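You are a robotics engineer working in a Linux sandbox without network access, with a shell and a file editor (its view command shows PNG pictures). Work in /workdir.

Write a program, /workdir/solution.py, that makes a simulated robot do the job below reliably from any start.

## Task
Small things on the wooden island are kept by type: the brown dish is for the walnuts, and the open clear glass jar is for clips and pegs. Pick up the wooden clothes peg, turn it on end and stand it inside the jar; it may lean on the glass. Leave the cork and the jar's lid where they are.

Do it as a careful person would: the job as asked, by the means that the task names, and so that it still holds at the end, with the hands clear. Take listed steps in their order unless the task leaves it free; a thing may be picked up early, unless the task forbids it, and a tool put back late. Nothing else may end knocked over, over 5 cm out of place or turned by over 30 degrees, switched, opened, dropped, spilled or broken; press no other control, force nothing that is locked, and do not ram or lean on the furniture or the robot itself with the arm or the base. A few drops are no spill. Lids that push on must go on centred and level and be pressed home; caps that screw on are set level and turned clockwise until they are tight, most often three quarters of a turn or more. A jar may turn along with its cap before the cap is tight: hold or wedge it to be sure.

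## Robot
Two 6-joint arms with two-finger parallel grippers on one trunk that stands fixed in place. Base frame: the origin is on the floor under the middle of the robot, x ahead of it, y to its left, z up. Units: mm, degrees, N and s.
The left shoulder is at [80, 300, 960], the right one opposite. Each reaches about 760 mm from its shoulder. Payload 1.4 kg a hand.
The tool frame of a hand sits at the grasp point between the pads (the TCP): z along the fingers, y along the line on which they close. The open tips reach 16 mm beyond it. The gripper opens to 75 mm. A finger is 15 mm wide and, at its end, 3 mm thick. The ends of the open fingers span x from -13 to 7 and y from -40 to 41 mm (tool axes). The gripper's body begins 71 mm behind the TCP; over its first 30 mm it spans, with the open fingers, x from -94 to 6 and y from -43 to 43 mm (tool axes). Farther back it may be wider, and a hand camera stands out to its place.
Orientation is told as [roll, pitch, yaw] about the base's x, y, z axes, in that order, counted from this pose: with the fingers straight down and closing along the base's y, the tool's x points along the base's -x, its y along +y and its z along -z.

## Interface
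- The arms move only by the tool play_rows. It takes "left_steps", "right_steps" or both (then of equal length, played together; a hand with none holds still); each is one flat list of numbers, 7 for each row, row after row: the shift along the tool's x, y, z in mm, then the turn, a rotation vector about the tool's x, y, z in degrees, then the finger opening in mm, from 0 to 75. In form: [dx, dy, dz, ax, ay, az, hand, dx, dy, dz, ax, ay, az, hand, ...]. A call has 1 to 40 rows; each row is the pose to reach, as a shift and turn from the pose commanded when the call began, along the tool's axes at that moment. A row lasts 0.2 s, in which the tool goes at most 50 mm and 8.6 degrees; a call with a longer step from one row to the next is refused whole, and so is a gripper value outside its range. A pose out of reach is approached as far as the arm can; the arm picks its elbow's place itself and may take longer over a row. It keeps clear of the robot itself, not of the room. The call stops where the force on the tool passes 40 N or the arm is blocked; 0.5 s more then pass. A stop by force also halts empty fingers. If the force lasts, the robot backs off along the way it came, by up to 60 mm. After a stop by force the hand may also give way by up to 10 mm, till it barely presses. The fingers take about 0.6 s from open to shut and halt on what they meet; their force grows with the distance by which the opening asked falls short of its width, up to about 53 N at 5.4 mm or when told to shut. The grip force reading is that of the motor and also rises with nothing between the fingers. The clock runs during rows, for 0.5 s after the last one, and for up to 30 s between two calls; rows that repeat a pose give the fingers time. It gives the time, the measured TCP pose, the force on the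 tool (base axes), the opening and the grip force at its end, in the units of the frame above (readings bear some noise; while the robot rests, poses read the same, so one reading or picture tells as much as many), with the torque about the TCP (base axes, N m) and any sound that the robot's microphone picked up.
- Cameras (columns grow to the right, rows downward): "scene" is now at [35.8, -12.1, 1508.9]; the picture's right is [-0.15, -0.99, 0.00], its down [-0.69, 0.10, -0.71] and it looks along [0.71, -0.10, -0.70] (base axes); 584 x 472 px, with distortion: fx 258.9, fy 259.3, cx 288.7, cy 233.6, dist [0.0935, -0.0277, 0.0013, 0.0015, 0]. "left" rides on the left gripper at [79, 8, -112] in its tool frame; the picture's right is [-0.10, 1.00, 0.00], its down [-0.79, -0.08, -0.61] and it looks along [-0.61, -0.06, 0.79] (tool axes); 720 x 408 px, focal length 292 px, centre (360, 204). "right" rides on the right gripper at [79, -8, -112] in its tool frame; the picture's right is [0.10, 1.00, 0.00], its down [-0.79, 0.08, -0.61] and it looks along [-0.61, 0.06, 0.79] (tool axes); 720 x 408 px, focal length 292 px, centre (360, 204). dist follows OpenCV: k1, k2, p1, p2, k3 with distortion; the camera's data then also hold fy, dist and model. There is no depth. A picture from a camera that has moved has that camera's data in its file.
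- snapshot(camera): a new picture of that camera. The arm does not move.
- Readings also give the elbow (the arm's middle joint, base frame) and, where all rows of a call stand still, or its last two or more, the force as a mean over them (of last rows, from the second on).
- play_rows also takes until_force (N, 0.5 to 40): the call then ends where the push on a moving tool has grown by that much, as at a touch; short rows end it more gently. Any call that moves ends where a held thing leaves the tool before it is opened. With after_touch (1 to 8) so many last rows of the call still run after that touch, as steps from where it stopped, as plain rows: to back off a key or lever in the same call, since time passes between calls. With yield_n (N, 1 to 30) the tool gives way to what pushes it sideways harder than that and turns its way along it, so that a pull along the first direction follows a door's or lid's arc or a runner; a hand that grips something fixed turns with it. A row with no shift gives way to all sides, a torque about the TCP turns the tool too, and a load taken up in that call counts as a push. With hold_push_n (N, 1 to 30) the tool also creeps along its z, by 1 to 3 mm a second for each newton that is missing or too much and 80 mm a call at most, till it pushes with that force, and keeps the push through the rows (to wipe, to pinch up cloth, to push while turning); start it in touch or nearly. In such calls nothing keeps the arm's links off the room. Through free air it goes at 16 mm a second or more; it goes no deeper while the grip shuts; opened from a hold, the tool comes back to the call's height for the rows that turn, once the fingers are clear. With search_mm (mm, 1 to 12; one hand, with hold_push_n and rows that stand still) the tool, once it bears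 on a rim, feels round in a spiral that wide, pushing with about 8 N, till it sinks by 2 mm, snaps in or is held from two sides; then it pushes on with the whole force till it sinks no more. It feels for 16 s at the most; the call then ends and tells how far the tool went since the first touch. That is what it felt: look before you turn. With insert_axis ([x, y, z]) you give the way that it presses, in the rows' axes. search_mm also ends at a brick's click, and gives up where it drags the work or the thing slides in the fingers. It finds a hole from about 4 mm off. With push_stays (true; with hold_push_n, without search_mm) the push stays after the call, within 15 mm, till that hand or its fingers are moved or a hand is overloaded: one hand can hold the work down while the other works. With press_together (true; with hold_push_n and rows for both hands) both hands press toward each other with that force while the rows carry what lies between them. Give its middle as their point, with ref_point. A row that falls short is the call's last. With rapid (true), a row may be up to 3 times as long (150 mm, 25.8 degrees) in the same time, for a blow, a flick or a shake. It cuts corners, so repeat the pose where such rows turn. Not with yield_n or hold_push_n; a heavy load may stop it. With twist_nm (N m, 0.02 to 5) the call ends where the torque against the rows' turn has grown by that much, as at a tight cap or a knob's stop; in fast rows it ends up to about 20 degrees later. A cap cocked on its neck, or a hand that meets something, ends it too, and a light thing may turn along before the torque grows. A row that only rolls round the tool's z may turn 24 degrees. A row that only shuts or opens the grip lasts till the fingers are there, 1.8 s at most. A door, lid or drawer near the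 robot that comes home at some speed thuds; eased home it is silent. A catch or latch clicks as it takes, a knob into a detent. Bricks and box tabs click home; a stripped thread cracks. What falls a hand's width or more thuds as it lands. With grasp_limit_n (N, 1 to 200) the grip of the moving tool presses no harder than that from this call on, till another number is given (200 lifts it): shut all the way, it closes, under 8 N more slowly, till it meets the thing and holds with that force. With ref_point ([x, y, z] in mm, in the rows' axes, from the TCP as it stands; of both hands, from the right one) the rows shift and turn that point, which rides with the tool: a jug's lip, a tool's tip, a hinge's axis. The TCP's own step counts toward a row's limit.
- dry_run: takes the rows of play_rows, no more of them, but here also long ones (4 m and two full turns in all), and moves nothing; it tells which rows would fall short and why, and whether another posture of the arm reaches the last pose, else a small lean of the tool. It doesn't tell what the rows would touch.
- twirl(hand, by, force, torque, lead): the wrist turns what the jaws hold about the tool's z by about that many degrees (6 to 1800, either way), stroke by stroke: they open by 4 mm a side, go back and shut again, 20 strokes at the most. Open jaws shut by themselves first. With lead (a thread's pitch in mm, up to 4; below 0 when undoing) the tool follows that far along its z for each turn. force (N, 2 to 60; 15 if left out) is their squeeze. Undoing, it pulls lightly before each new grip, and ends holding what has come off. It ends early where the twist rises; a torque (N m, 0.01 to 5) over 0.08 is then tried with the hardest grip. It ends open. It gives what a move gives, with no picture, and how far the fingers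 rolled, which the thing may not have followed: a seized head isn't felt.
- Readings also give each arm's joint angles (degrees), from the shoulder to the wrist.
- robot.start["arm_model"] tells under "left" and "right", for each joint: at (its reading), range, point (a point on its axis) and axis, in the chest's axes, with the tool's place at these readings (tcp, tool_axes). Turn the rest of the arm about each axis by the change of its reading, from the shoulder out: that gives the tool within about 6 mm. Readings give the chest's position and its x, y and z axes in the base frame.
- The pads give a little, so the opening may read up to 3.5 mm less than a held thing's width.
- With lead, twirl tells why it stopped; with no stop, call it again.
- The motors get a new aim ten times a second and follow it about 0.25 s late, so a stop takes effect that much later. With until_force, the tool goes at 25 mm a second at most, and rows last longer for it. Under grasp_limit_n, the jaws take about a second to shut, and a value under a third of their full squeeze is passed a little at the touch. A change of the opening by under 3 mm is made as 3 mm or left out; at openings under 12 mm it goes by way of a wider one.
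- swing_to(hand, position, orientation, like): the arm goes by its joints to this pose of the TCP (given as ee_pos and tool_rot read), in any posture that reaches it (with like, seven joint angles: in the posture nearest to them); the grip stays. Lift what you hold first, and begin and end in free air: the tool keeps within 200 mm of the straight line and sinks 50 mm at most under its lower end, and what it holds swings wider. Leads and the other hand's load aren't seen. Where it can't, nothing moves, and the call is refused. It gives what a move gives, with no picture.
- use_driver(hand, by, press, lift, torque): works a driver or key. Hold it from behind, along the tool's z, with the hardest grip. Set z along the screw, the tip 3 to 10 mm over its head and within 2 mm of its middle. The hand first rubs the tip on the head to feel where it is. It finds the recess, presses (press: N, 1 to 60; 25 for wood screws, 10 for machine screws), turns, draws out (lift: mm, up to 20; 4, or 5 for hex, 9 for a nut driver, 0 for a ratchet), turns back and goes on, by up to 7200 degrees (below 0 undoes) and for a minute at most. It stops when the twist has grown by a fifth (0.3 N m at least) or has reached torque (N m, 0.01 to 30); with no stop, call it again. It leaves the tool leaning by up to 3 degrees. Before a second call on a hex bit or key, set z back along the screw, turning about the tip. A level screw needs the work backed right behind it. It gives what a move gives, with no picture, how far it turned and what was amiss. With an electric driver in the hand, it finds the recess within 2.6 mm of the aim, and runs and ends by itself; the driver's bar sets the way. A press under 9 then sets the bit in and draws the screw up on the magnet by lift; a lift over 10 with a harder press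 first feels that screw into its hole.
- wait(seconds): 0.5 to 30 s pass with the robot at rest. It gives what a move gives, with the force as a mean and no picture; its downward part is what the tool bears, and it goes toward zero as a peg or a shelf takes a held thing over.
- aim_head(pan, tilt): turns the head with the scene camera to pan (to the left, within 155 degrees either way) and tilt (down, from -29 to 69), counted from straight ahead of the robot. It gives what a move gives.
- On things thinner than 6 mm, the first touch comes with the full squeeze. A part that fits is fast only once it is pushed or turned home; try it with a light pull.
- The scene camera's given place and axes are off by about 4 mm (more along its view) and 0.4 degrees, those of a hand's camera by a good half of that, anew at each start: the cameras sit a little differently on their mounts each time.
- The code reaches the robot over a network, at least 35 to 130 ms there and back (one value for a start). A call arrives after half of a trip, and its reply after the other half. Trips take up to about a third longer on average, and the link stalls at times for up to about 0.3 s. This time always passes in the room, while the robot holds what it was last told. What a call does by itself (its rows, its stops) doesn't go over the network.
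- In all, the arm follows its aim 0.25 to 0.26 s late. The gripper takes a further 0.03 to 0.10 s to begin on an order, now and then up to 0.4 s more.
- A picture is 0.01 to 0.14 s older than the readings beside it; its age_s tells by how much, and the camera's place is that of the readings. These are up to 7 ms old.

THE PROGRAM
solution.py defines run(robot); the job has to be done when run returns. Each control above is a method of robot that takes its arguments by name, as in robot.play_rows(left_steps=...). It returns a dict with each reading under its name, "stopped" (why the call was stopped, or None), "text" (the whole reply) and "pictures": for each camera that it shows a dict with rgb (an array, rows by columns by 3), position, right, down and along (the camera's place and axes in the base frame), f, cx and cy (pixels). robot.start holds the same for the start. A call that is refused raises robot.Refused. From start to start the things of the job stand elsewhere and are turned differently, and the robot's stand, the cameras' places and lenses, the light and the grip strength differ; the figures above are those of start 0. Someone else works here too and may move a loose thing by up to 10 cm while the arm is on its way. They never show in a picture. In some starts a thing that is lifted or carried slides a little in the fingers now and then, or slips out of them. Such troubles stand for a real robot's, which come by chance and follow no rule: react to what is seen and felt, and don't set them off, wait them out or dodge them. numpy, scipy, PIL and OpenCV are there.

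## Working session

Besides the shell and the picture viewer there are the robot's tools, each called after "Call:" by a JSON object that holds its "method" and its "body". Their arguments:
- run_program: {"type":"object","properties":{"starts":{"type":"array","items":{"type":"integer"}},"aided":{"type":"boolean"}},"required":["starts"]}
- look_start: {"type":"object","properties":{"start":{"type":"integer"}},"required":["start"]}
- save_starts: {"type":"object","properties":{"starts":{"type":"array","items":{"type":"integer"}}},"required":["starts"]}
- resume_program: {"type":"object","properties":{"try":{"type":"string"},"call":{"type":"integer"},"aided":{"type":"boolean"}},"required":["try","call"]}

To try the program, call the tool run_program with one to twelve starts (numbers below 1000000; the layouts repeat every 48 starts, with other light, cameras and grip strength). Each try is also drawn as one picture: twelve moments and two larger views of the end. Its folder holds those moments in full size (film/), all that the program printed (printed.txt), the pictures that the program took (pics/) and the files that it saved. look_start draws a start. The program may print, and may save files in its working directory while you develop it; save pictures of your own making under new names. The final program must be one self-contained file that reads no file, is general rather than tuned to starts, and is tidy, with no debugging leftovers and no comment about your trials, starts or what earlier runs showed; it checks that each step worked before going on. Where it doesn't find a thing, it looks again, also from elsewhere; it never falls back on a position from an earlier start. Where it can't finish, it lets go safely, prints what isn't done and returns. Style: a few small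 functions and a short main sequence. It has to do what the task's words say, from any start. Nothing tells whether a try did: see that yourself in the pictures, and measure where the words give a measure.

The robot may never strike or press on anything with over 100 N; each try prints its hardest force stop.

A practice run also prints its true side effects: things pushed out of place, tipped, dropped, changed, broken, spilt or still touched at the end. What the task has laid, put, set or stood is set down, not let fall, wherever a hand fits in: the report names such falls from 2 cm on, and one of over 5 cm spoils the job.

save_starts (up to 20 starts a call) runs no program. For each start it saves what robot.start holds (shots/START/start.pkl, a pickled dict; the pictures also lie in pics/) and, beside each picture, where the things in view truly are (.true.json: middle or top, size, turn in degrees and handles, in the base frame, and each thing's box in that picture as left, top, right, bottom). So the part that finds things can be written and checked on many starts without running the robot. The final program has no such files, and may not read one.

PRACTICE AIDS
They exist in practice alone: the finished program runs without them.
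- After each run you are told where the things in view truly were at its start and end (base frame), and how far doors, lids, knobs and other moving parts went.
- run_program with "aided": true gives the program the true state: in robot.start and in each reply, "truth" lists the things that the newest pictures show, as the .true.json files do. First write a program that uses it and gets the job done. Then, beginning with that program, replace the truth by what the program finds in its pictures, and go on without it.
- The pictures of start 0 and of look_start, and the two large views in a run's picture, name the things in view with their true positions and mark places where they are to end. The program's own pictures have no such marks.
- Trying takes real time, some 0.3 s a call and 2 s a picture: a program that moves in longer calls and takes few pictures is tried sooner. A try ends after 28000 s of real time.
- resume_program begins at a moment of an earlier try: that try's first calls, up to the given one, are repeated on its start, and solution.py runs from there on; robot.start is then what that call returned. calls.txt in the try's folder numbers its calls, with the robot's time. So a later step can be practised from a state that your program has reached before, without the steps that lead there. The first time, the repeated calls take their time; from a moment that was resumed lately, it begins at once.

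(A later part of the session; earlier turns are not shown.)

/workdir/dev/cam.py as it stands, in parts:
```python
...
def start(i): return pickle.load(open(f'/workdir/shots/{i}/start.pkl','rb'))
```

View /workdir/view/c0.png

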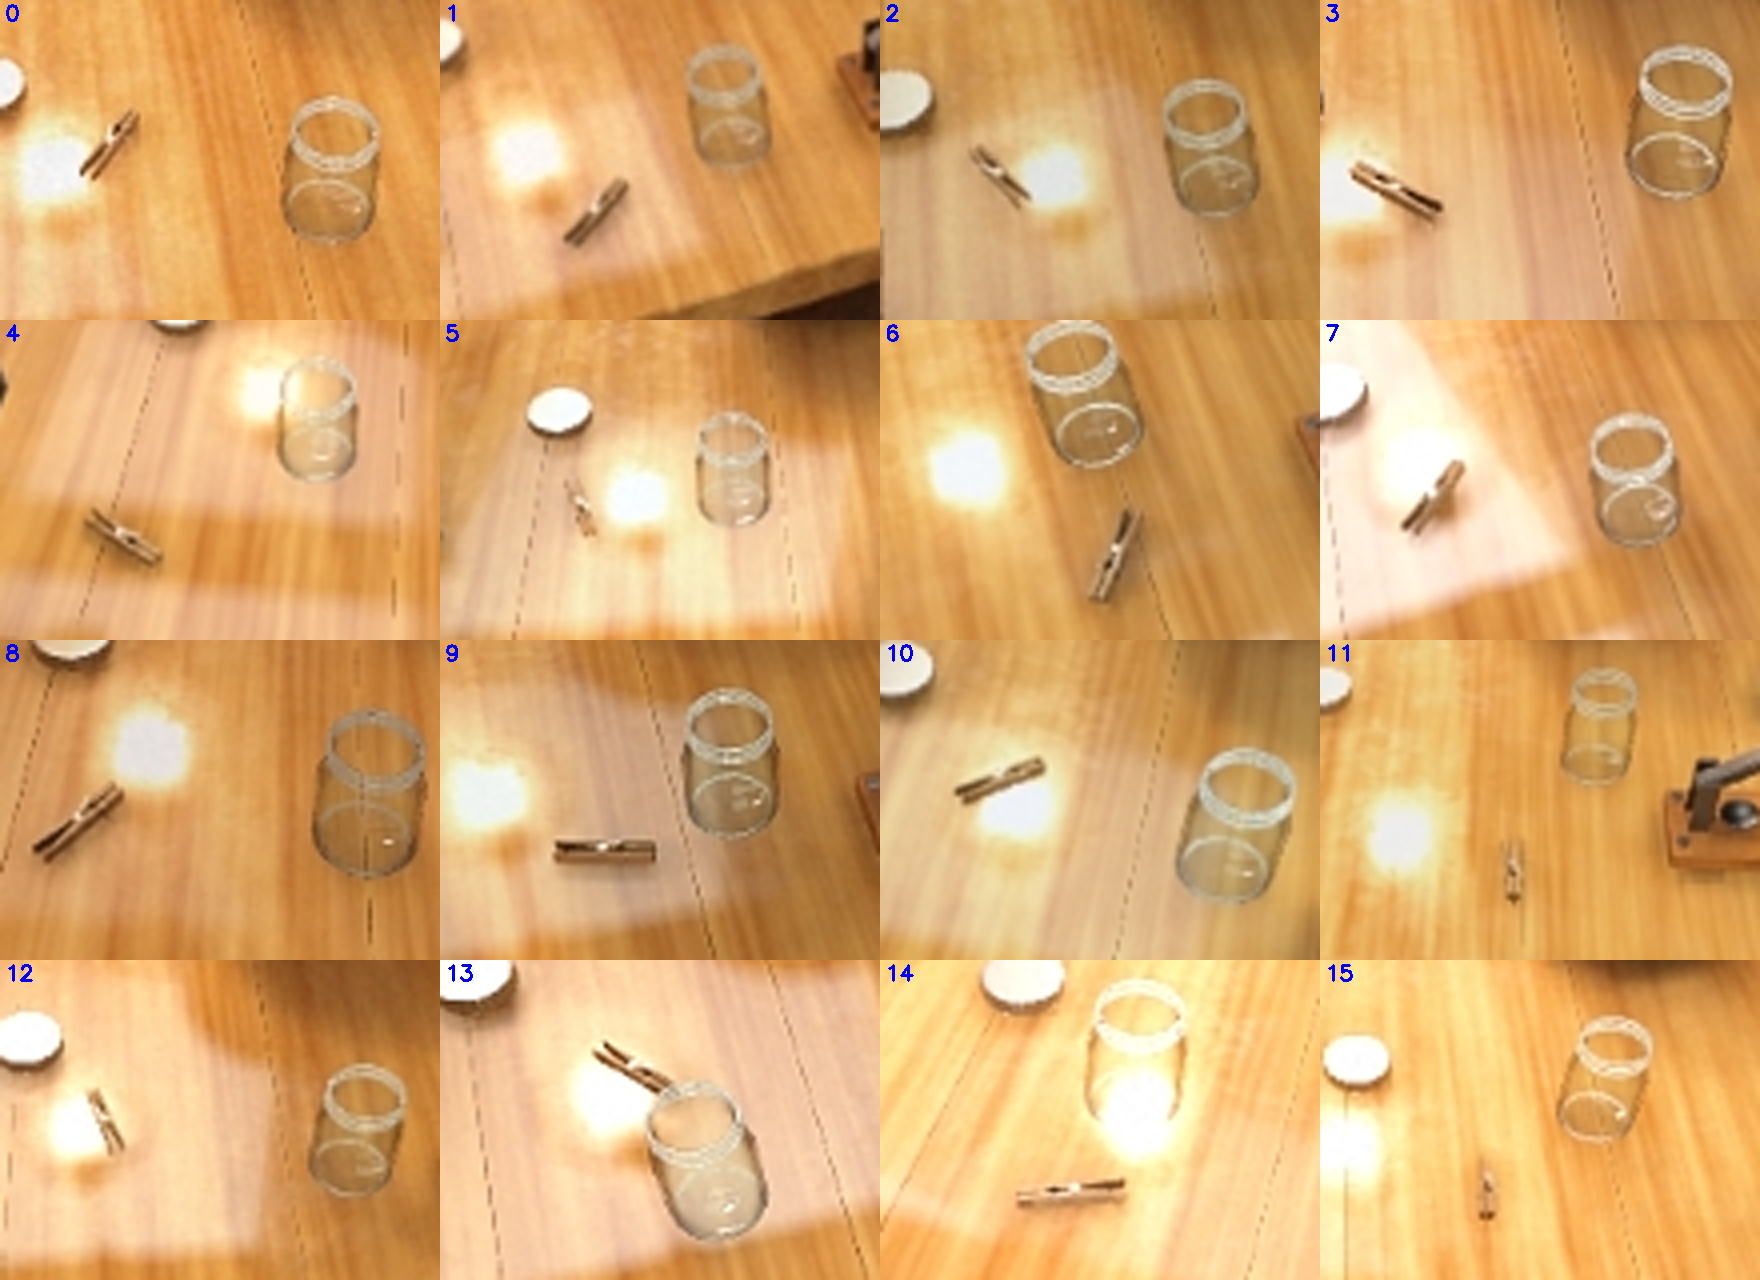

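View /workdir/view/c1.png

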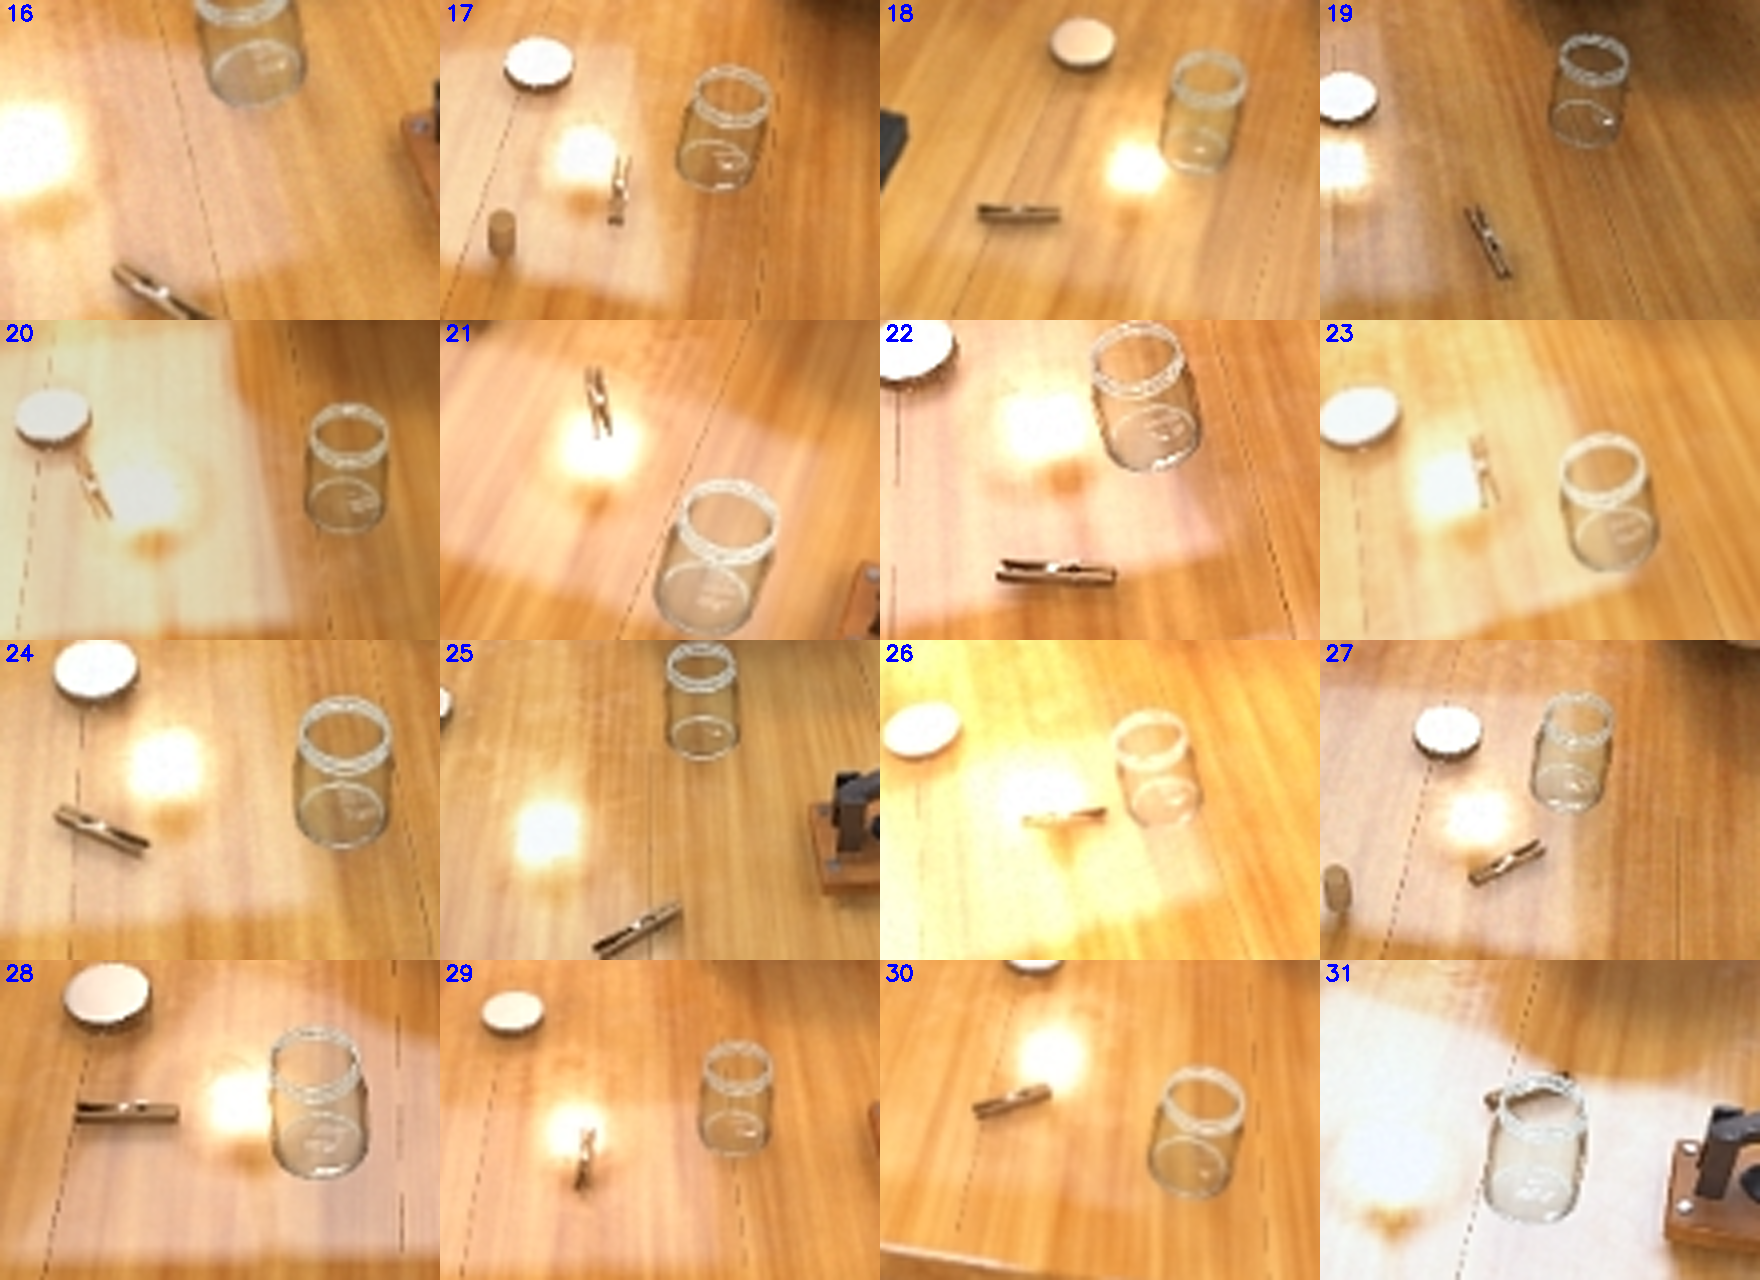

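```bash
cd /workdir; cat > dev/kin.py <<'E'
import numpy as np
from scipy.spatial.transform import Rotation as Rot
DOWN=np.diag([-1.,1.,-1.])
def rot(axis,deg): return Rot.from_rotvec(np.asarray(axis,float)*deg,degrees=True).as_matrix()
def R_of(rpy): return Rot.from_euler('xyz',rpy,degrees=True).as_matrix()@DOWN
def rpy_of(R): return Rot.from_matrix(R@DOWN).as_euler('xyz',degrees=True)
def fk(model,q,chest=(0,0,960)):
    p=np.array(model['tcp'],float); R=np.array(model['tool_axes'],float).T
    for j in range(6,-1,-1):
        a=np.array(model['axis'][j]); 
        if not a.any(): continue
        T=rot(a/np.linalg.norm(a),q[j]-model['at'][j]); o=np.array(model['point'][j])
        p=o+T@(p-o); R=T@R
    return p+chest,R
E
python3 - <<'E'
import sys; sys.path.insert(0,'/workdir/dev')
from kin import *; from cam import *
np.set_printoptions(precision=3,suppress=True)
for i in (0,1,11):
  s=start(i)
  for h in ('left','right'):
    m=s['arm_model'][h]
    print(i,h,m['at'])
    print(fk(m,[0,0,0,90,0,90,0]))
    print(np.array(m['tool_axes']).T-R_of(s[h+'_tool_rot']))
    # joint points at canonical pose
    q=[0,0,0,90,0,90,0]
    for k in (1,3,4,5,6):
        p=np.array(m['point'][k]);ax=np.array(m['axis'][k])
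        for j in range(k-1,-1,-1):
            a=np.array(m['axis'][j])
            if not a.any(): continue
            T=rot(a/np.linalg.norm(a),q[j]-m['at'][j]); o=np.array(m['point'][j]); p=o+T@(p-o); ax=T@ax
        print('  ',k,p,ax)
E
```

```text
0 left [0.32, 4.83, 0.0, 87.4, 87.61, 89.71, -0.18]
(array([ 565.304,  299.973, 1239.948]), array([[-0., -0.,  1.],
       [ 0.,  1.,  0.],
       [-1.,  0., -0.]]))
[[-0.     0.    -0.001]
 [ 0.     0.     0.   ]
 [ 0.001  0.    -0.   ]]
   1 [ 80.    300.012   0.   ] [0. 1. 0.]
   3 [ 79.969 299.936 264.035] [0. 1. 0.]
   4 [325.024 300.017 324.016] [0. 1. 0.]
   5 [399.035 300.038 363.51 ] [ 0. -0.  1.]
   6 [434.325 299.995 324.012] [-1. -0.  0.]
0 right [-36.21, 1.31, 0.0, 90.75, 87.64, 90.49, -35.93]
(array([ 565.347, -300.035, 1240.046]), array([[-0.,  0.,  1.],
       [ 0.,  1., -0.],
       [-1.,  0.,  0.]]))
[[-0.    -0.    -0.001]
 [-0.    -0.     0.   ]
 [ 0.001  0.    -0.   ]]
   1 [  80.042 -299.951    0.   ] [0. 1. 0.]
   3 [  80.007 -300.019  263.968] [ 0.  1. -0.]
   4 [ 325.003 -300.004  324.014] [ 0.  1. -0.]
   5 [ 399.011 -300.026  363.549] [-0.  0. -1.]
   6 [ 434.306 -300.017  324.038] [ 1. -0.  0.]
1 left [-0.17, 7.75, 0.0, 117.93, 55.08, 90.23, -0.34]
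(array([ 565.324,  299.935, 1239.962]), array([[-0.,  0.,  1.],
       [-0.,  1., -0.],
       [-1.,  0., -0.]]))
[[-0. -0.  0.]
 [-0.  0.  0.]
 [-0.  0. -0.]]
   1 [ 80.    299.941   0.   ] [0. 1. 0.]
   3 [ 79.998 299.937 264.011] [0. 1. 0.]
   4 [325.017 299.942 323.977] [0. 1. 0.]
   5 [399.    300.026 363.462] [0. 0. 1.]
   6 [434.327 299.998 323.927] [-1.  0.  0.]
1 right [-0.29, 7.95, 0.0, 118.3, 53.36, 89.66, -0.25]
(array([ 565.337, -299.954, 1240.108]), array([[ 0.,  0.,  1.],
       [ 0.,  1., -0.],
       [-1.,  0.,  0.]]))
[[-0.     0.001  0.   ]
 [ 0.001  0.     0.001]
 [-0.     0.001 -0.   ]]
   1 [  80.    -299.999    0.   ] [0. 1. 0.]
   3 [  79.982 -300.013  264.035] [0. 1. 0.]
   4 [ 325.028 -299.933  324.049] [ 0.  1. -0.]
   5 [ 398.998 -300.032  363.547] [ 0. -0. -1.]
   6 [ 434.331 -300.044  324.004] [ 1. -0.  0.]
11 left [-0.34, 26.52, 0.0, 92.72, 61.44, 89.52, -0.28]
(array([ 565.277,  299.99 , 1239.956]), array([[ 0.,  0.,  1.],
       [-0.,  1.,  0.],
       [-1., -0.,  0.]]))
[[ 0.     0.001  0.   ]
 [ 0.001  0.     0.   ]
 [-0.     0.    -0.   ]]
   1 [ 80.    299.981   0.   ] [0. 1. 0.]
   3 [ 80.031 299.986 263.991] [ 0.  1. -0.]
   4 [325.033 299.943 324.015] [ 0.  1. -0.]
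   5 [398.969 300.013 363.497] [0. 0. 1.]
   6 [434.341 300.043 324.011] [-1. -0. -0.]
11 right [-0.22, 26.75, 0.0, 93.26, 59.48, 89.25, -0.26]
(array([ 565.27 , -299.968, 1239.901]), array([[-0.,  0.,  1.],
       [-0.,  1., -0.],
       [-1., -0., -0.]]))
[[-0.    -0.001  0.   ]
 [-0.001 -0.     0.001]
 [-0.     0.001 -0.   ]]
   1 [  80.    -300.023    0.   ] [-0.  1.  0.]
   3 [  79.999 -299.972  263.947] [-0.  1.  0.]
   4 [ 325.041 -299.942  323.949] [-0.  1.  0.]
   5 [ 398.995 -299.986  363.393] [-0. -0. -1.]
   6 [ 434.248 -299.995  323.976] [ 1. -0. -0.]
```

```bash
cd /workdir; cat >> dev/kin.py <<'E'

def ik(hand,pos,R):
    """returns q (7), slack (mm of reach left)"""
    side=1 if hand=='left' else -1
    W=pos-R@np.array([44,0,166.3])-np.array([60,300*side,960])
    az=np.arctan2(W[1],W[0])
    L=rot([0,0,1],-np.degrees(az))@R
    z=L[:,2]; yaw=np.arcsin(z[1]); pitch=np.arctan2(-z[2],z[0])
    if pitch<-np.pi/2: pitch+=2*np.pi
    r=np.hypot(W[0],W[1])-20-74*np.cos(pitch); h=W[2]+74*np.sin(pitch)
    a,b=264,np.hypot(245,60); d=np.hypot(r,h)
    bend=np.arccos(np.clip((d*d-a*a-b*b)/(2*a*b),-1,1))
    q2=np.arctan2(r,h)-np.arctan2(b*np.sin(bend),a+b*np.cos(bend))
    q4=bend+np.arctan2(60,245)
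    q5=pitch-(q2+q4-np.pi/2)
    x0=np.array([-np.sin(pitch),0,-np.cos(pitch)]); y0=np.cross(z,x0)
    roll=np.arctan2(L[:,0]@y0,L[:,0]@x0)
    q=np.degrees([-side*az,q2,0,q4,q5,np.pi/2+side*yaw,-side*roll])
    return q,a+b-d
def frame(z,x):
    z=np.asarray(z,float); z=z/np.linalg.norm(z); x=np.asarray(x,float); x=x-z*(x@z); x/=np.linalg.norm(x)
    return np.stack([x,np.cross(z,x),z],1)
E
python3 - <<'E'
import sys; sys.path.insert(0,'/workdir/dev')
from kin import *; from cam import *
np.set_printoptions(precision=1,suppress=True)
s=start(0)
for h in ('left','right'):
    m=s['arm_model'][h]
    for q in ([20,30,0,80,40,60,50],[-30,50,0,50,-20,130,-80]):
        p,R=fk(m,q); print(ik(h,p,R))
print(ik('left',np.array([540,60,1150.]),frame([1,-.3,0],[0,0,-1])))
print(ik('right',np.array([470,-80,1130.]),frame([.3,1,-0.3],[0,0,-1])))
E
cat > dev/lib0.py <<'E'
def pose(r,hand): return np.array(r[hand+'_ee_pos']),R_of(r[hand+'_tool_rot'])
class Bot:
    def __init__(s,robot): s.robot=robot; s.r=robot.start; s.grip={'left':75,'right':75}
    def go(s,hand,p,R,grip=None,step=30,**kw):
        if grip is not None: s.grip[hand]=grip
        p0,R0=pose(s.r,hand); d=R0.T@(np.asarray(p,float)-p0); w=Rot.from_matrix(R0.T@R).as_rotvec(degrees=True)
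        n=int(max(np.linalg.norm(d)/step,np.linalg.norm(w)/6,1))+1
        rows=[[*(d*k/n),*(w*k/n),s.grip[hand]] for k in list(range(1,n+1))+[n,n]]
        s.r=s.robot.play_rows(**{hand+'_steps':[float(v) for r in rows for v in r]},**kw)
        p1,R1=pose(s.r,hand)
        print(hand,'err',np.round(p1-p,1),np.round(Rot.from_matrix(R1@R.T).as_rotvec(degrees=True),1),s.r['stopped'],s.r[hand+'_ft_force'],s.r[hand+'_grip_width'],s.r[hand+'_joint angles'],s.r['clock'],list(s.r.get('pictures',{})))
        return s.r
E
cat dev/kin.py dev/lib0.py > solution.py; cat >> solution.py <<'E'
def run(robot):
    b=Bot(robot)
    print(robot.start.get('truth'))
    RL=frame([1,-.3,0],[0,0,-1]); RR=frame([.3,1,-0.3],[0,0,-1])
    b.go('left',[540,60,1170.],RL); print(b.r['text']); print(b.r.keys())
    b.go('left',[540,60,1170.],RL)
    b.go('right',[330,-400,1200.],frame([1,0,-1],[0,0,-1]))
    b.go('right',[440,-80,1130.],RR); b.go('right',[440,-80,1130.],RR)
    r=robot.snapshot(camera='right'); print(r['text'], r.keys())
    robot.snapshot(camera='scene')
    b.go('left',[540,60,1170.],RL,grip=10)
    robot.snapshot(camera='right');robot.snapshot(camera='left')
    R2=RL@rot([0,0,1],-90)
    b.go('left',[540,60,1170.],R2,grip=10)
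    robot.snapshot(camera='right')
    b.go('left',[540,60,1170.],R2,grip=0)
    robot.snapshot(camera='right');robot.snapshot(camera='left')
    b.go('left',[540,60,1170.],R2,grip=30)
    robot.snapshot(camera='right');robot.snapshot(camera='left')
E
```

```text
(array([20., 30.,  0., 80., 40., 60., 50.]), np.float64(83.78110409573435))
(array([-30.,  50.,   0.,  50., -20., 130., -80.]), np.float64(25.53829782371463))
(array([20., 30.,  0., 80., 40., 60., 50.]), np.float64(83.78588624782668))
(array([-30.,  50.,   0.,  50., -20., 130., -80.]), np.float64(25.523693985809473))
(array([ 30.9,   6.4,   0. , 103.9, -20.2, 104.2,  -0. ]), np.float64(151.40899650848212))
(array([ 12.1,   9.3,   0. ,  86.4,  25.2,  32.6, -26.7]), np.float64(100.10764598728002))
```

Call:
{"method": "run_program", "body": {"starts": [0], "aided": true}}

```text
start 0: the program ran to its end; ended at 22 s after 18 calls; force stops 0; side effects: none; picture: runs/003_start0/film.png
truly, at the start (base frame, mm): clothes peg middle [589.0, 4.0, 925.0], turned -33.0 degrees; nut jar top [501.0, -147.0, 924.0], turned -140.0 degrees; cork middle [497.0, 200.0, 939.0], turned 90.0 degrees; nut cracker lever middle [460.0, -393.0, 1062.0], turned to -31.9 degrees (shut -32.0, open 9.0); nut cracker middle [460.0, -400.0, 957.0], turned -90.0 degrees; walnut middle [639.0, -452.0, 944.0], turned 113.0 degrees; jar lid middle [660.0, 100.0, 927.0], turned 90.0 degrees; nut jar middle [501.0, -147.0, 964.0], turned -140.0 degrees; walnut middle [660.0, -416.0, 944.0], turned 113.0 degrees; side plate middle [660.0, -440.0, 932.0], turned 95.0 degrees
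truly, at the end (base frame, mm): clothes peg middle [589.0, 4.0, 925.0], turned -33.0 degrees; nut jar top [501.0, -147.0, 924.0], turned -140.0 degrees; nut jar middle [501.0, -147.0, 964.0], turned -140.0 degrees; jar lid middle [660.0, 100.0, 927.0], turned 90.0 degrees; cork middle [497.0, 200.0, 939.0], turned 90.0 degrees; nut cracker lever middle [460.0, -393.0, 1062.0], turned to -31.9 degrees (shut -32.0, open 9.0); nut cracker middle [460.0, -400.0, 957.0], turned -90.0 degrees
truly, parts that move: nut cracker lever turns from -32 (shut) to 9 (open) degrees: -31.9 at the start, -31.9 to -31.9 on the way, -31.9 at the end
p_z': [920.0, 944.0]}]
left err [-0.2  2.3  3.6] [-0.6 -0.1 -0. ] None [-0.5, -0.5, 1.3] 75.0 [30.6, 5.6, 0.0, 99.5, -15.5, 103.9, 0.4] 4.2 []
clock: 4.2
left_ee_pos: [539.8, 62.3, 1173.6]
left_tool_rot: [-119.9, -89.4, 103.2]
left_ft_force: [-0.5, -0.5, 1.3]
left_mean force: [-0.26, 0.5, 1.8]
left_moment: [0.02, 0.04, -0.03]
left_grip_width: 75.0
left_finger_force: 0.0
left_joint angles: [30.6, 5.6, 0.0, 99.5, -15.5, 103.9, 0.4]
left_elbow: [99.3, 276.9, 1223.2]
right_ee_pos: [236.5, -463.1, 1034.9]
right_tool_rot: [-0.6, 0.1, -0.3]
right_ft_force: [0.3, 0.6, -0.1]
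right_mean force: [-0.13, -0.1, 0.02]
right_moment: [0.03, 0.0, 0.01]
right_grip_width: 75.0
right_finger_force: 0.0
right_joint angles: [-36.2, 1.3, 0.0, 90.8, 87.6, 90.5, -35.9]
right_elbow: [80.9, -315.0, 1224.2]
left joints allow a turn about the tool's z of: [110.0, -110.0]
chest position: [0.0, -0.2, 960.0]
chest axes: [[1.0, 0.0, 0.0], [0.0, 1.0, 0.0], [0.0, 0.0, 1.0]]
head pan, tilt: [-8.5, 44.5]
dict_keys(['stopped', 'text', 'clock', 'left_ee_pos', 'left_tool_rot', 'left_ft_force', 'left_mean force', 'left_moment', 'left_grip_width', 'left_finger_force', 'left_joint angles', 'left_elbow', 'right_ee_pos', 'right_tool_rot', 'right_ft_force', 'right_mean force', 'right_moment', 'right_grip_width', 'right_finger_force', 'right_joint angles', 'right_elbow', "left joints allow a turn about the tool's z of", 'chest position', 'chest axes', 'head pan, tilt', 'truth', 'pictures'])
left err [-0.4  0.1  1.1] [ 0. -0. -0.] None [0.2, 0.2, 1.6] 75.0 [30.9, 5.9, 0.0, 99.6, -15.5, 104.2, -0.1] 5.5 []
right err [ -88.5  -60.5 -160.1] [-0.1 42.9 -0.4] None [-0.4, 0.0, -2.0] 75.0 [-36.1, 0.8, 0.0, 89.7, 87.7, 88.9, -35.8] 6.3 []
right err [-4.1 -0.2 -0.1] [-1.1 -0.4 -0.5] None [-2.9, -0.6, -2.6] 75.0 [13.7, 1.6, 0.0, 94.3, 24.6, 35.0, -26.5] 10.7 []
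right err [0.8 2.9 3. ] [ 0.4 -0.6  0.4] None [-1.0, -0.2, -0.6] 75.0 [13.4, 2.8, 0.0, 93.6, 22.6, 33.3, -25.4] 12.1 []
taken dict_keys(['stopped', 'text', 'taken', 'truth', 'pictures'])
left err [-0.7 -0.5  0.2] [ 0.2 -0.2 -0.1] None [-1.9, 0.8, 0.2] 9.9 [31.0, 6.0, 0.0, 99.8, -15.9, 104.2, -0.3] 14.0 []
left err [ 1.4 -2.1 -4.3] [0.8 0.6 0.2] None [1.6, -1.2, 1.3] 9.9 [24.5, 5.9, 0.0, 110.0, -25.1, 98.0, 89.5] 18.4 []
left err [ 1.5 -1.  -2.8] [-0.   0.2  0.2] None [3.2, -1.6, 0.9] 0.0 [24.4, 5.9, 0.0, 110.4, -26.1, 97.9, 90.1] 19.9 []
left err [ 0.6 -1.3 -1.8] [-0.1  0.1 -0.3] None [3.2, -2.7, -0.8] 30.0 [24.3, 5.7, 0.0, 110.4, -26.1, 97.3, 90.1] 21.5 []
```

```bash
cd /workdir; ls runs/003_start0 runs/003_start0/pics; cat runs/003_start0/calls.txt | cut -c1-300; python3 - <<'E'
import cv2,glob,numpy as np
fs=sorted(f for f in glob.glob('/workdir/runs/003_start0/pics/*.png') if 'scene' not in f and '000_' not in f)
print(fs)
ims=[cv2.imread(f) for f in fs]
while len(ims)%2: ims.append(ims[0]*0)
cv2.imwrite('/workdir/view/a.png',np.vstack([np.hstack(ims[i:i+2]) for i in range(0,len(ims),2)]))
E
```

```text
runs/003_start0:
calls.txt
film
film.png
pics
printed.txt
solution.py

runs/003_start0/pics:
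000_left.json
000_left.png
000_right.json
000_right.png
000_scene.json
000_scene.png
008_right.json
008_right.png
009_scene.json
009_scene.png
011_right.json
011_right.png
012_left.json
012_left.png
015_right.json
015_right.png
017_right.json
017_right.png
018_left.json
018_left.png
020_right.json
020_right.png
021_left.json
021_left.png
1 4.2 s play_rows
2 5.5 s play_rows
3 6.3 s play_rows
4 10.7 s play_rows
5 12.1 s play_rows
6 12.1 s snapshot
7 12.2 s snapshot
8 14.0 s play_rows
9 14.1 s snapshot
10 14.2 s snapshot
11 18.4 s play_rows
12 18.5 s snapshot
13 19.9 s play_rows
14 20.1 s snapshot
15 20.1 s snapshot
16 21.5 s play_rows
17 21.6 s snapshot
18 21.7 s snapshot
['/workdir/runs/003_start0/pics/008_right.png', '/workdir/runs/003_start0/pics/011_right.png', '/workdir/runs/003_start0/pics/012_left.png', '/workdir/runs/003_start0/pics/015_right.png', '/workdir/runs/003_start0/pics/017_right.png', '/workdir/runs/003_start0/pics/018_left.png', '/workdir/runs/003_start0/pics/020_right.png', '/workdir/runs/003_start0/pics/021_left.png']
```

View /workdir/view/a.png

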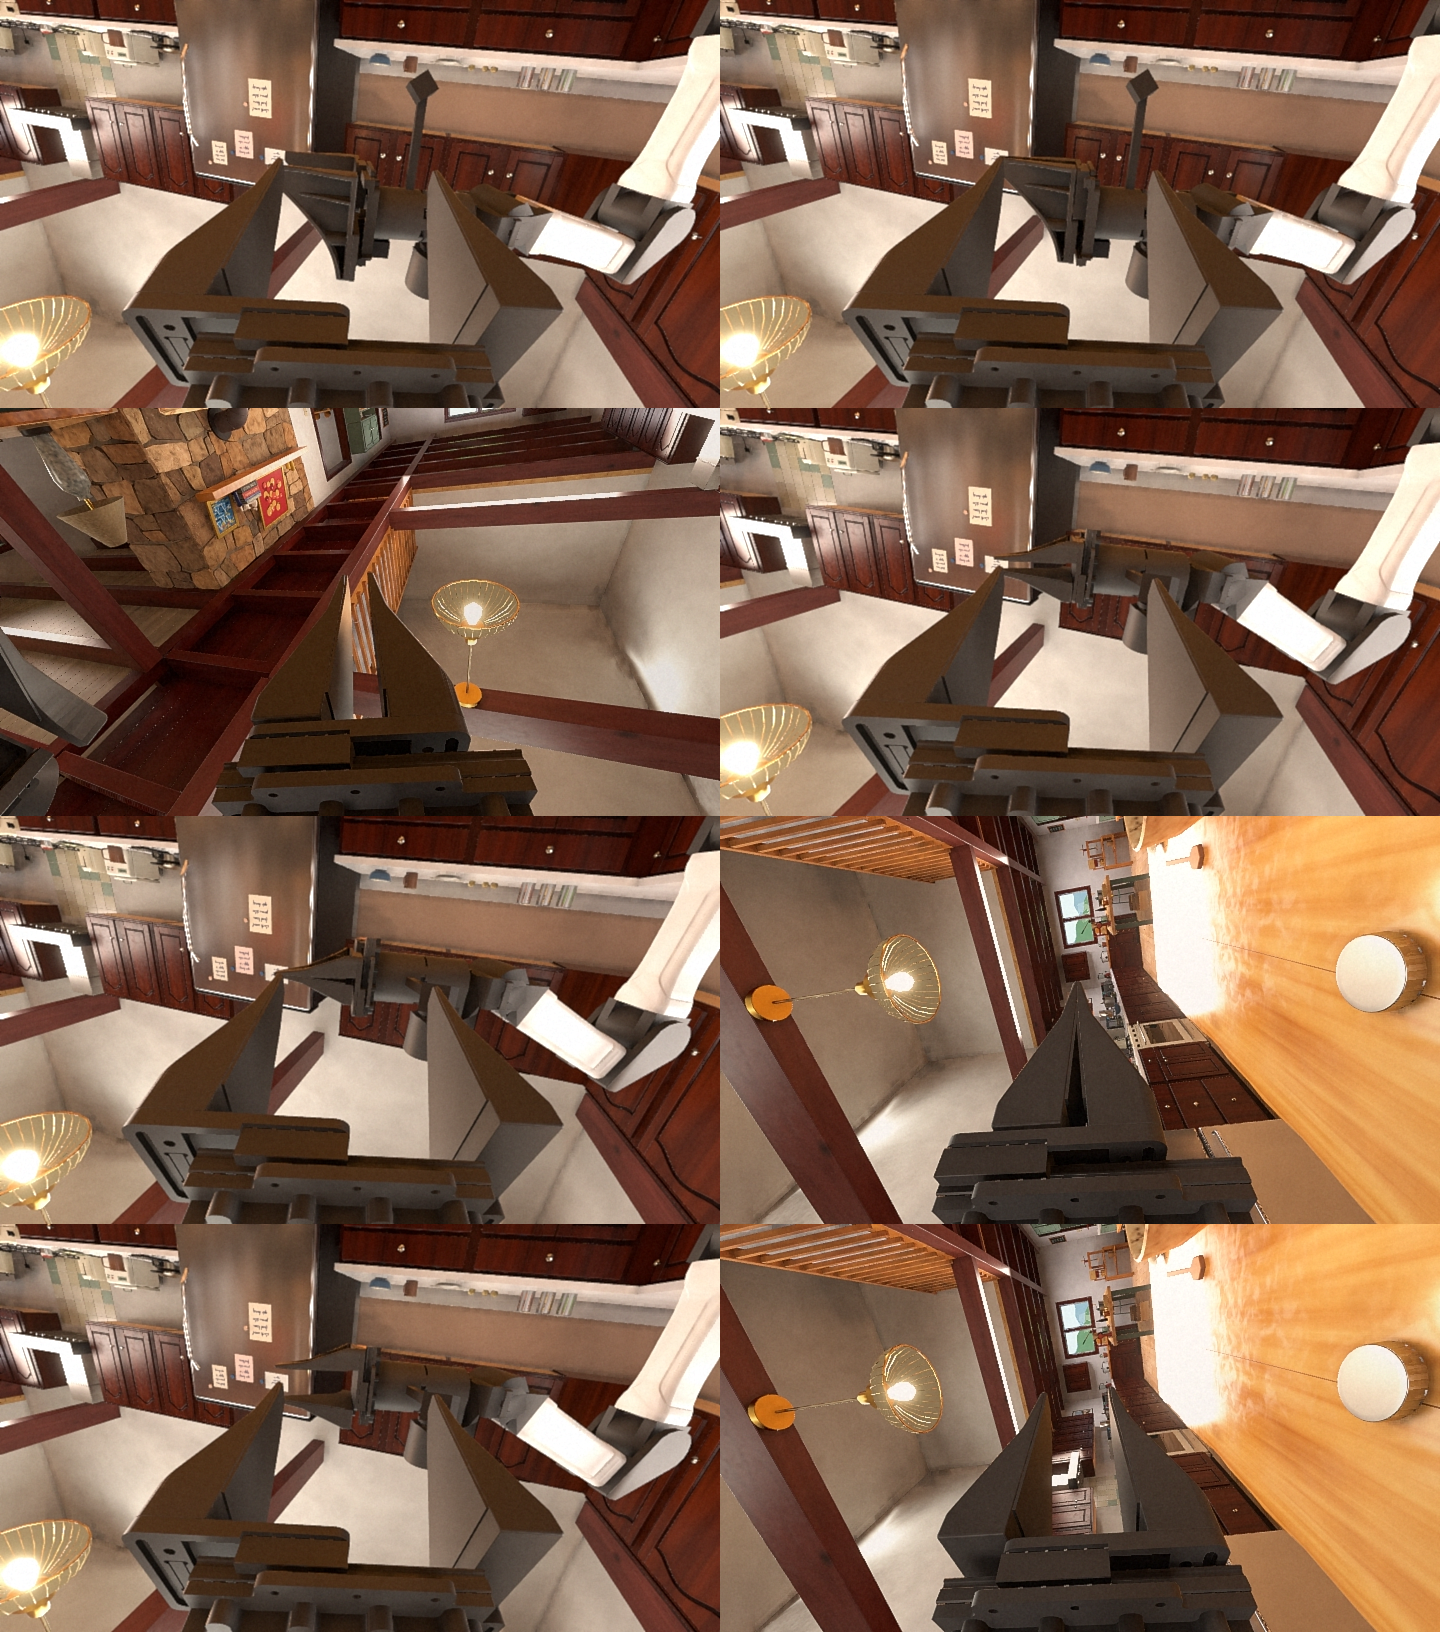

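```bash
cd /workdir; cat > dev/lib0.py <<'E'
def pose(r,hand): return np.array(r[hand+'_ee_pos']),R_of(r[hand+'_tool_rot'])
class Bot:
    def __init__(s,robot): s.robot=robot; s.r=robot.start; s.grip={'left':75,'right':75}; s.model=robot.start['arm_model']
    def play(s,hand,poses,p,R,**kw):
        p0,R0=pose(s.r,hand)
        rows=[[*(R0.T@(a-p0)),*Rot.from_matrix(R0.T@A).as_rotvec(degrees=True),s.grip[hand]] for a,A in poses]
        s.r=s.robot.play_rows(**{hand+'_steps':[float(v) for r in rows for v in r]},**kw)
        p1,R1=pose(s.r,hand)
        print(hand,'n',len(rows),'err',np.round(p1-p,1),np.round(Rot.from_matrix(R1@R.T).as_rotvec(degrees=True),1),s.r['stopped'],s.r[hand+'_ft_force'],s.r[hand+'_grip_width'],s.r[hand+'_finger_force'],s.r[hand+'_joint angles'],s.r['clock'],s.r['text'].split('clock')[0])
        return s.r
    def go(s,hand,p,R,grip=None,step=30,**kw):
        if grip is not None: s.grip[hand]=grip
        p=np.asarray(p,float)
        p0,R0=pose(s.r,hand); d=p-p0; w=Rot.from_matrix(R0.T@R).as_rotvec(degrees=True)
        n=int(max(np.linalg.norm(d)/step,np.linalg.norm(w)/6,0))+1
        return s.play(hand,[(p0+d*k/n,R0@rot(w,k/n)) for k in list(range(1,n+1))+[n,n]],p,R,**kw)
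    def swing(s,hand,p,R,grip=None,**kw):
        if grip is not None: s.grip[hand]=grip
        p=np.asarray(p,float)
        q0=np.array(s.r[hand+'_joint angles']); q1,sl=ik(hand,p,R); print('ik',np.round(q1),round(sl))
        p0,R0=pose(s.r,hand)
        n=int(max(np.linalg.norm(p-p0)/30,np.abs(q1-q0).max()/5,Rot.from_matrix(R0.T@R).magnitude()*57.3/5))+1
        n=min(n,38)
        return s.play(hand,[fk(s.model[hand],q0+(q1-q0)*k/n) for k in list(range(1,n+1))+[n,n]],p,R,**kw)
E
cat dev/kin.py dev/lib0.py > solution.py; cat >> solution.py <<'E'
def run(robot):
    b=Bot(robot)
    RR=frame([.3,1,0],[0,0,-1]); pR=np.array([440,-60,1200.])
    RL=frame([1,-.3,0],[0,0,-1]); pL=pR+RR@[38,0,40]+RL@[0,0,30]
    b.swing('left',pL,RL,grip=0); b.go('left',pL,RL)
    b.swing('right',pR+[-50,-100,0],RR,grip=0); b.go('right',pR,RR); b.go('right',pR,RR)
    robot.snapshot(camera='right'); print('POSE',b.r['left_ee_pos'],b.r['left_tool_rot'])
    R2=RL@rot([0,0,1],90); p2=pL+[0,0,20]+RR[:,2]*15
    b.go('left',p2,RL,grip=12)
    b.swing('left',p2,R2,grip=12); b.go('left',p2,R2)
    robot.snapshot(camera='right'); print('POSE',b.r['left_ee_pos'],b.r['left_tool_rot'])
    b.go('left',[400,250,1150],frame([1,0,-1],[0,0,-1]))
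    # jar close-ups with right hand
    jar=np.array([501,-147,1009.]); u=np.array([441,153,0.]); u/=np.linalg.norm(u)
    R=frame(u*np.sin(.75)+[0,0,-np.cos(.75)],[0,0,-1])
    b.swing('right',jar+[0,0,100],R,grip=12); robot.snapshot(camera='right')
    b.go('right',jar+[0,0,60],R); robot.snapshot(camera='right')
    b.go('right',jar+[0,0,30],R); robot.snapshot(camera='right');robot.snapshot(camera='scene')
    b.go('right',jar+[0,0,100],R)
    R=frame(u*np.sin(.3)+[0,0,-np.cos(.3)],[0,0,-1])
    b.swing('right',jar+[0,0,50]-u*10,R,grip=12); robot.snapshot(camera='right')
    b.swing('right',[330,-200,1150],R,grip=12)
    peg=np.array([589,4,925.]); u=np.array([np.cos(-.576),np.sin(-.576),0])
    R=frame(u*np.sin(.7)+[0,0,-np.cos(.7)],[0,0,-1])
    b.swing('left',peg+[0,0,100],R,grip=40); robot.snapshot(camera='left')
    b.go('left',peg+[0,0,50],R,grip=40); robot.snapshot(camera='left')
    b.go('left',peg+[0,0,30],R,grip=40); robot.snapshot(camera='left')
    for k in range(4):
        b.go('left',peg+[0,0,20-8*k],R,step=4,until_force=4); print(b.r['text'].split('right_ee')[0])
    robot.snapshot(camera='left')
    p,_=pose(b.r,'left')
    b.go('left',p+[0,0,2],R,grip=0); b.go('left',p+[0,0,2],R,grip=0); robot.snapshot(camera='left')
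    b.go('left',p+[0,0,50],R,grip=0); robot.snapshot(camera='left'); print(b.r['truth'])
E
```

```text
(no output)
```

Call:
{"method": "run_program", "body": {"starts": [0], "aided": true}}

```text
start 0: the program ran to its end; ended at 52 s after 38 calls; force stops 0; side effects: peg1 is still touched; picture: runs/004_start0/film.png
truly, at the start (base frame, mm): clothes peg middle [589.0, 4.0, 925.0], turned -33.0 degrees; nut jar top [501.0, -147.0, 924.0], turned -140.0 degrees; cork middle [497.0, 200.0, 939.0], turned 90.0 degrees; nut cracker lever middle [460.0, -393.0, 1062.0], turned to -31.9 degrees (shut -32.0, open 9.0); nut cracker middle [460.0, -400.0, 957.0], turned -90.0 degrees; walnut middle [639.0, -452.0, 944.0], turned 113.0 degrees; jar lid middle [660.0, 100.0, 927.0], turned 90.0 degrees; nut jar middle [501.0, -147.0, 964.0], turned -140.0 degrees; walnut middle [660.0, -416.0, 944.0], turned 113.0 degrees; side plate middle [660.0, -440.0, 932.0], turned 95.0 degrees
truly, at the end (base frame, mm): clothes peg middle [590.0, 6.0, 962.0], turned -36.0 degrees; nut jar top [501.0, -147.0, 924.0], turned -140.0 degrees; nut jar middle [501.0, -147.0, 964.0], turned -140.0 degrees; jar lid middle [660.0, 100.0, 927.0], turned 90.0 degrees; cork middle [497.0, 200.0, 939.0], turned 90.0 degrees; nut cracker lever middle [460.0, -393.0, 1062.0], turned to -31.9 degrees (shut -32.0, open 9.0); nut cracker middle [460.0, -400.0, 957.0], turned -90.0 degrees; walnut middle [660.0, -416.0, 944.0], turned 113.0 degrees; walnut middle [639.0, -452.0, 944.0], turned 113.0 degrees; wooden bowl middle [900.0, -190.0, 996.0], turned 90.0 degrees; side plate middle [660.0, -440.0, 932.0], turned 95.0 degrees; walnut middle [681.0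, -452.0, 944.0], turned 103.0 degrees
truly, parts that move: nut cracker lever turns from -32 (shut) to 9 (open) degrees: -31.9 at the start, -31.9 to -31.9 on the way, -31.9 at the end
s on the row's line, as far along as the tool got [-3.4, 1.4, -1.7] 39.9 0.0 [28.9, 55.8, 0.0, 38.1, 45.9, 87.3, -3.3] 48.3 
clock: 48.3
left_ee_pos: [590.2, 1.4, 940.2]
left_tool_rot: [0.1, -40.3, -33.2]
left_ft_force: [-3.4, 1.4, -1.7]
left_moment: [-0.04, -0.08, 0.0]
left_grip_width: 39.9
left_finger_force: 0.0
left_joint angles: [28.9, 55.8, 0.0, 38.1, 45.9, 87.3, -3.3]
left_elbow: [269.0, 185.0, 1108.1]

left n 3 err [-0.4  0.3  2.2] [-0.1 -0.3 -0.1] None [-4.7, 3.2, -2.2] 10.8 52.8 [28.9, 55.8, 0.0, 37.2, 46.7, 87.3, -3.3] 49.5 
left n 3 err [-0.4  0.1  2.7] [-0.2 -0.4 -0.1] None [-3.8, 1.6, -0.5] 10.8 52.9 [28.9, 55.8, 0.0, 37.1, 46.8, 87.3, -3.3] 50.7 
left n 4 err [ -0.7  -0.1 -14.2] [-0.6 -1.2 -0.2] None [-5.4, 2.4, -1.0] 10.8 52.9 [28.9, 59.4, 0.0, 23.3, 56.1, 87.3, -3.3] 51.7 
[{'name': 'clothes peg', 'centre': [590.0, 6.0, 962.0], 'size': [72.0, 12.0, 10.0], 'yaw': -36.0, 'tilt': 4, 'foot_top_z': [956.0, 968.0]}, {'name': 'nut jar', 'top': [501.0, -147.0, 924.0], 'size': [45.0, 45.0], 'yaw': -140.0}, {'name': 'nut jar', 'centre': [501.0, -147.0, 964.0], 'size': [68.0, 65.0, 89.0], 'yaw': -140.0, 'tilt': 0, 'foot_top_z': [920.0, 1009.0]}, {'name': 'jar lid', 'centre': [660.0, 100.0, 927.0], 'size': [64.0, 64.0, 14.0], 'yaw': 90.0, 'tilt': 0, 'foot_top_z': [920.0, 934.0]}, {'name': 'cork', 'centre': [497.0, 200.0, 939.0], 'size': [22.0, 21.0, 38.0], 'yaw': 90.0, 'tilt': 0, 'foot_top_z': [920.0, 958.0]}, {'name': 'nut cracker lever', 'centre': [460.0, -393.0, 1062.0], 'handles': [[460.0, -460.0, 1110.0]], 'moves': 'turns', 'axis': [1.0, 0.0, 0.0], 'pivot': [460.0, -275.0, 982.0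], 'now': -31.9, 'shut_open': [-32.0, 9.0]}, {'name': 'nut cracker', 'centre': [460.0, -400.0, 957.0], 'size': [300.0, 90.0, 75.0], 'yaw': -90.0, 'tilt': 0, 'foot_top_z': [920.0, 995.0]}, {'name': 'walnut', 'centre': [660.0, -416.0, 944.0], 'size': [36.0, 36.0, 38.0], 'yaw': 113.0, 'tilt': 0, 'foot_top_z': [925.0, 963.0]}, {'name': 'walnut', 'centre': [639.0, -452.0, 944.0], 'size': [36.0, 36.0, 38.0], 'yaw': 113.0, 'tilt': 0, 'foot_top_z': [925.0, 963.0]}, {'name': 'wooden bowl', 'centre': [900.0, -190.0, 996.0], 'size': [270.0, 263.0, 151.0], 'yaw': 90.0, 'tilt': 0, 'foot_top_z': [920.0, 1071.0]}, {'name': 'side plate', 'centre': [660.0, -440.0, 932.0], 'size': [160.0, 160.0, 24.0], 'yaw': 95.0, 'tilt': 0, 'foot_top_z': [920.0, 944.0]}, {'name': 'walnut', 'centre': [681.0, -452.0, 944.0], 'size': [36.0, 36.0, 38.0], 'yaw': 103.0, 'tilt': 0, 'foot_top_z': [925.0, 963.0]}]
```

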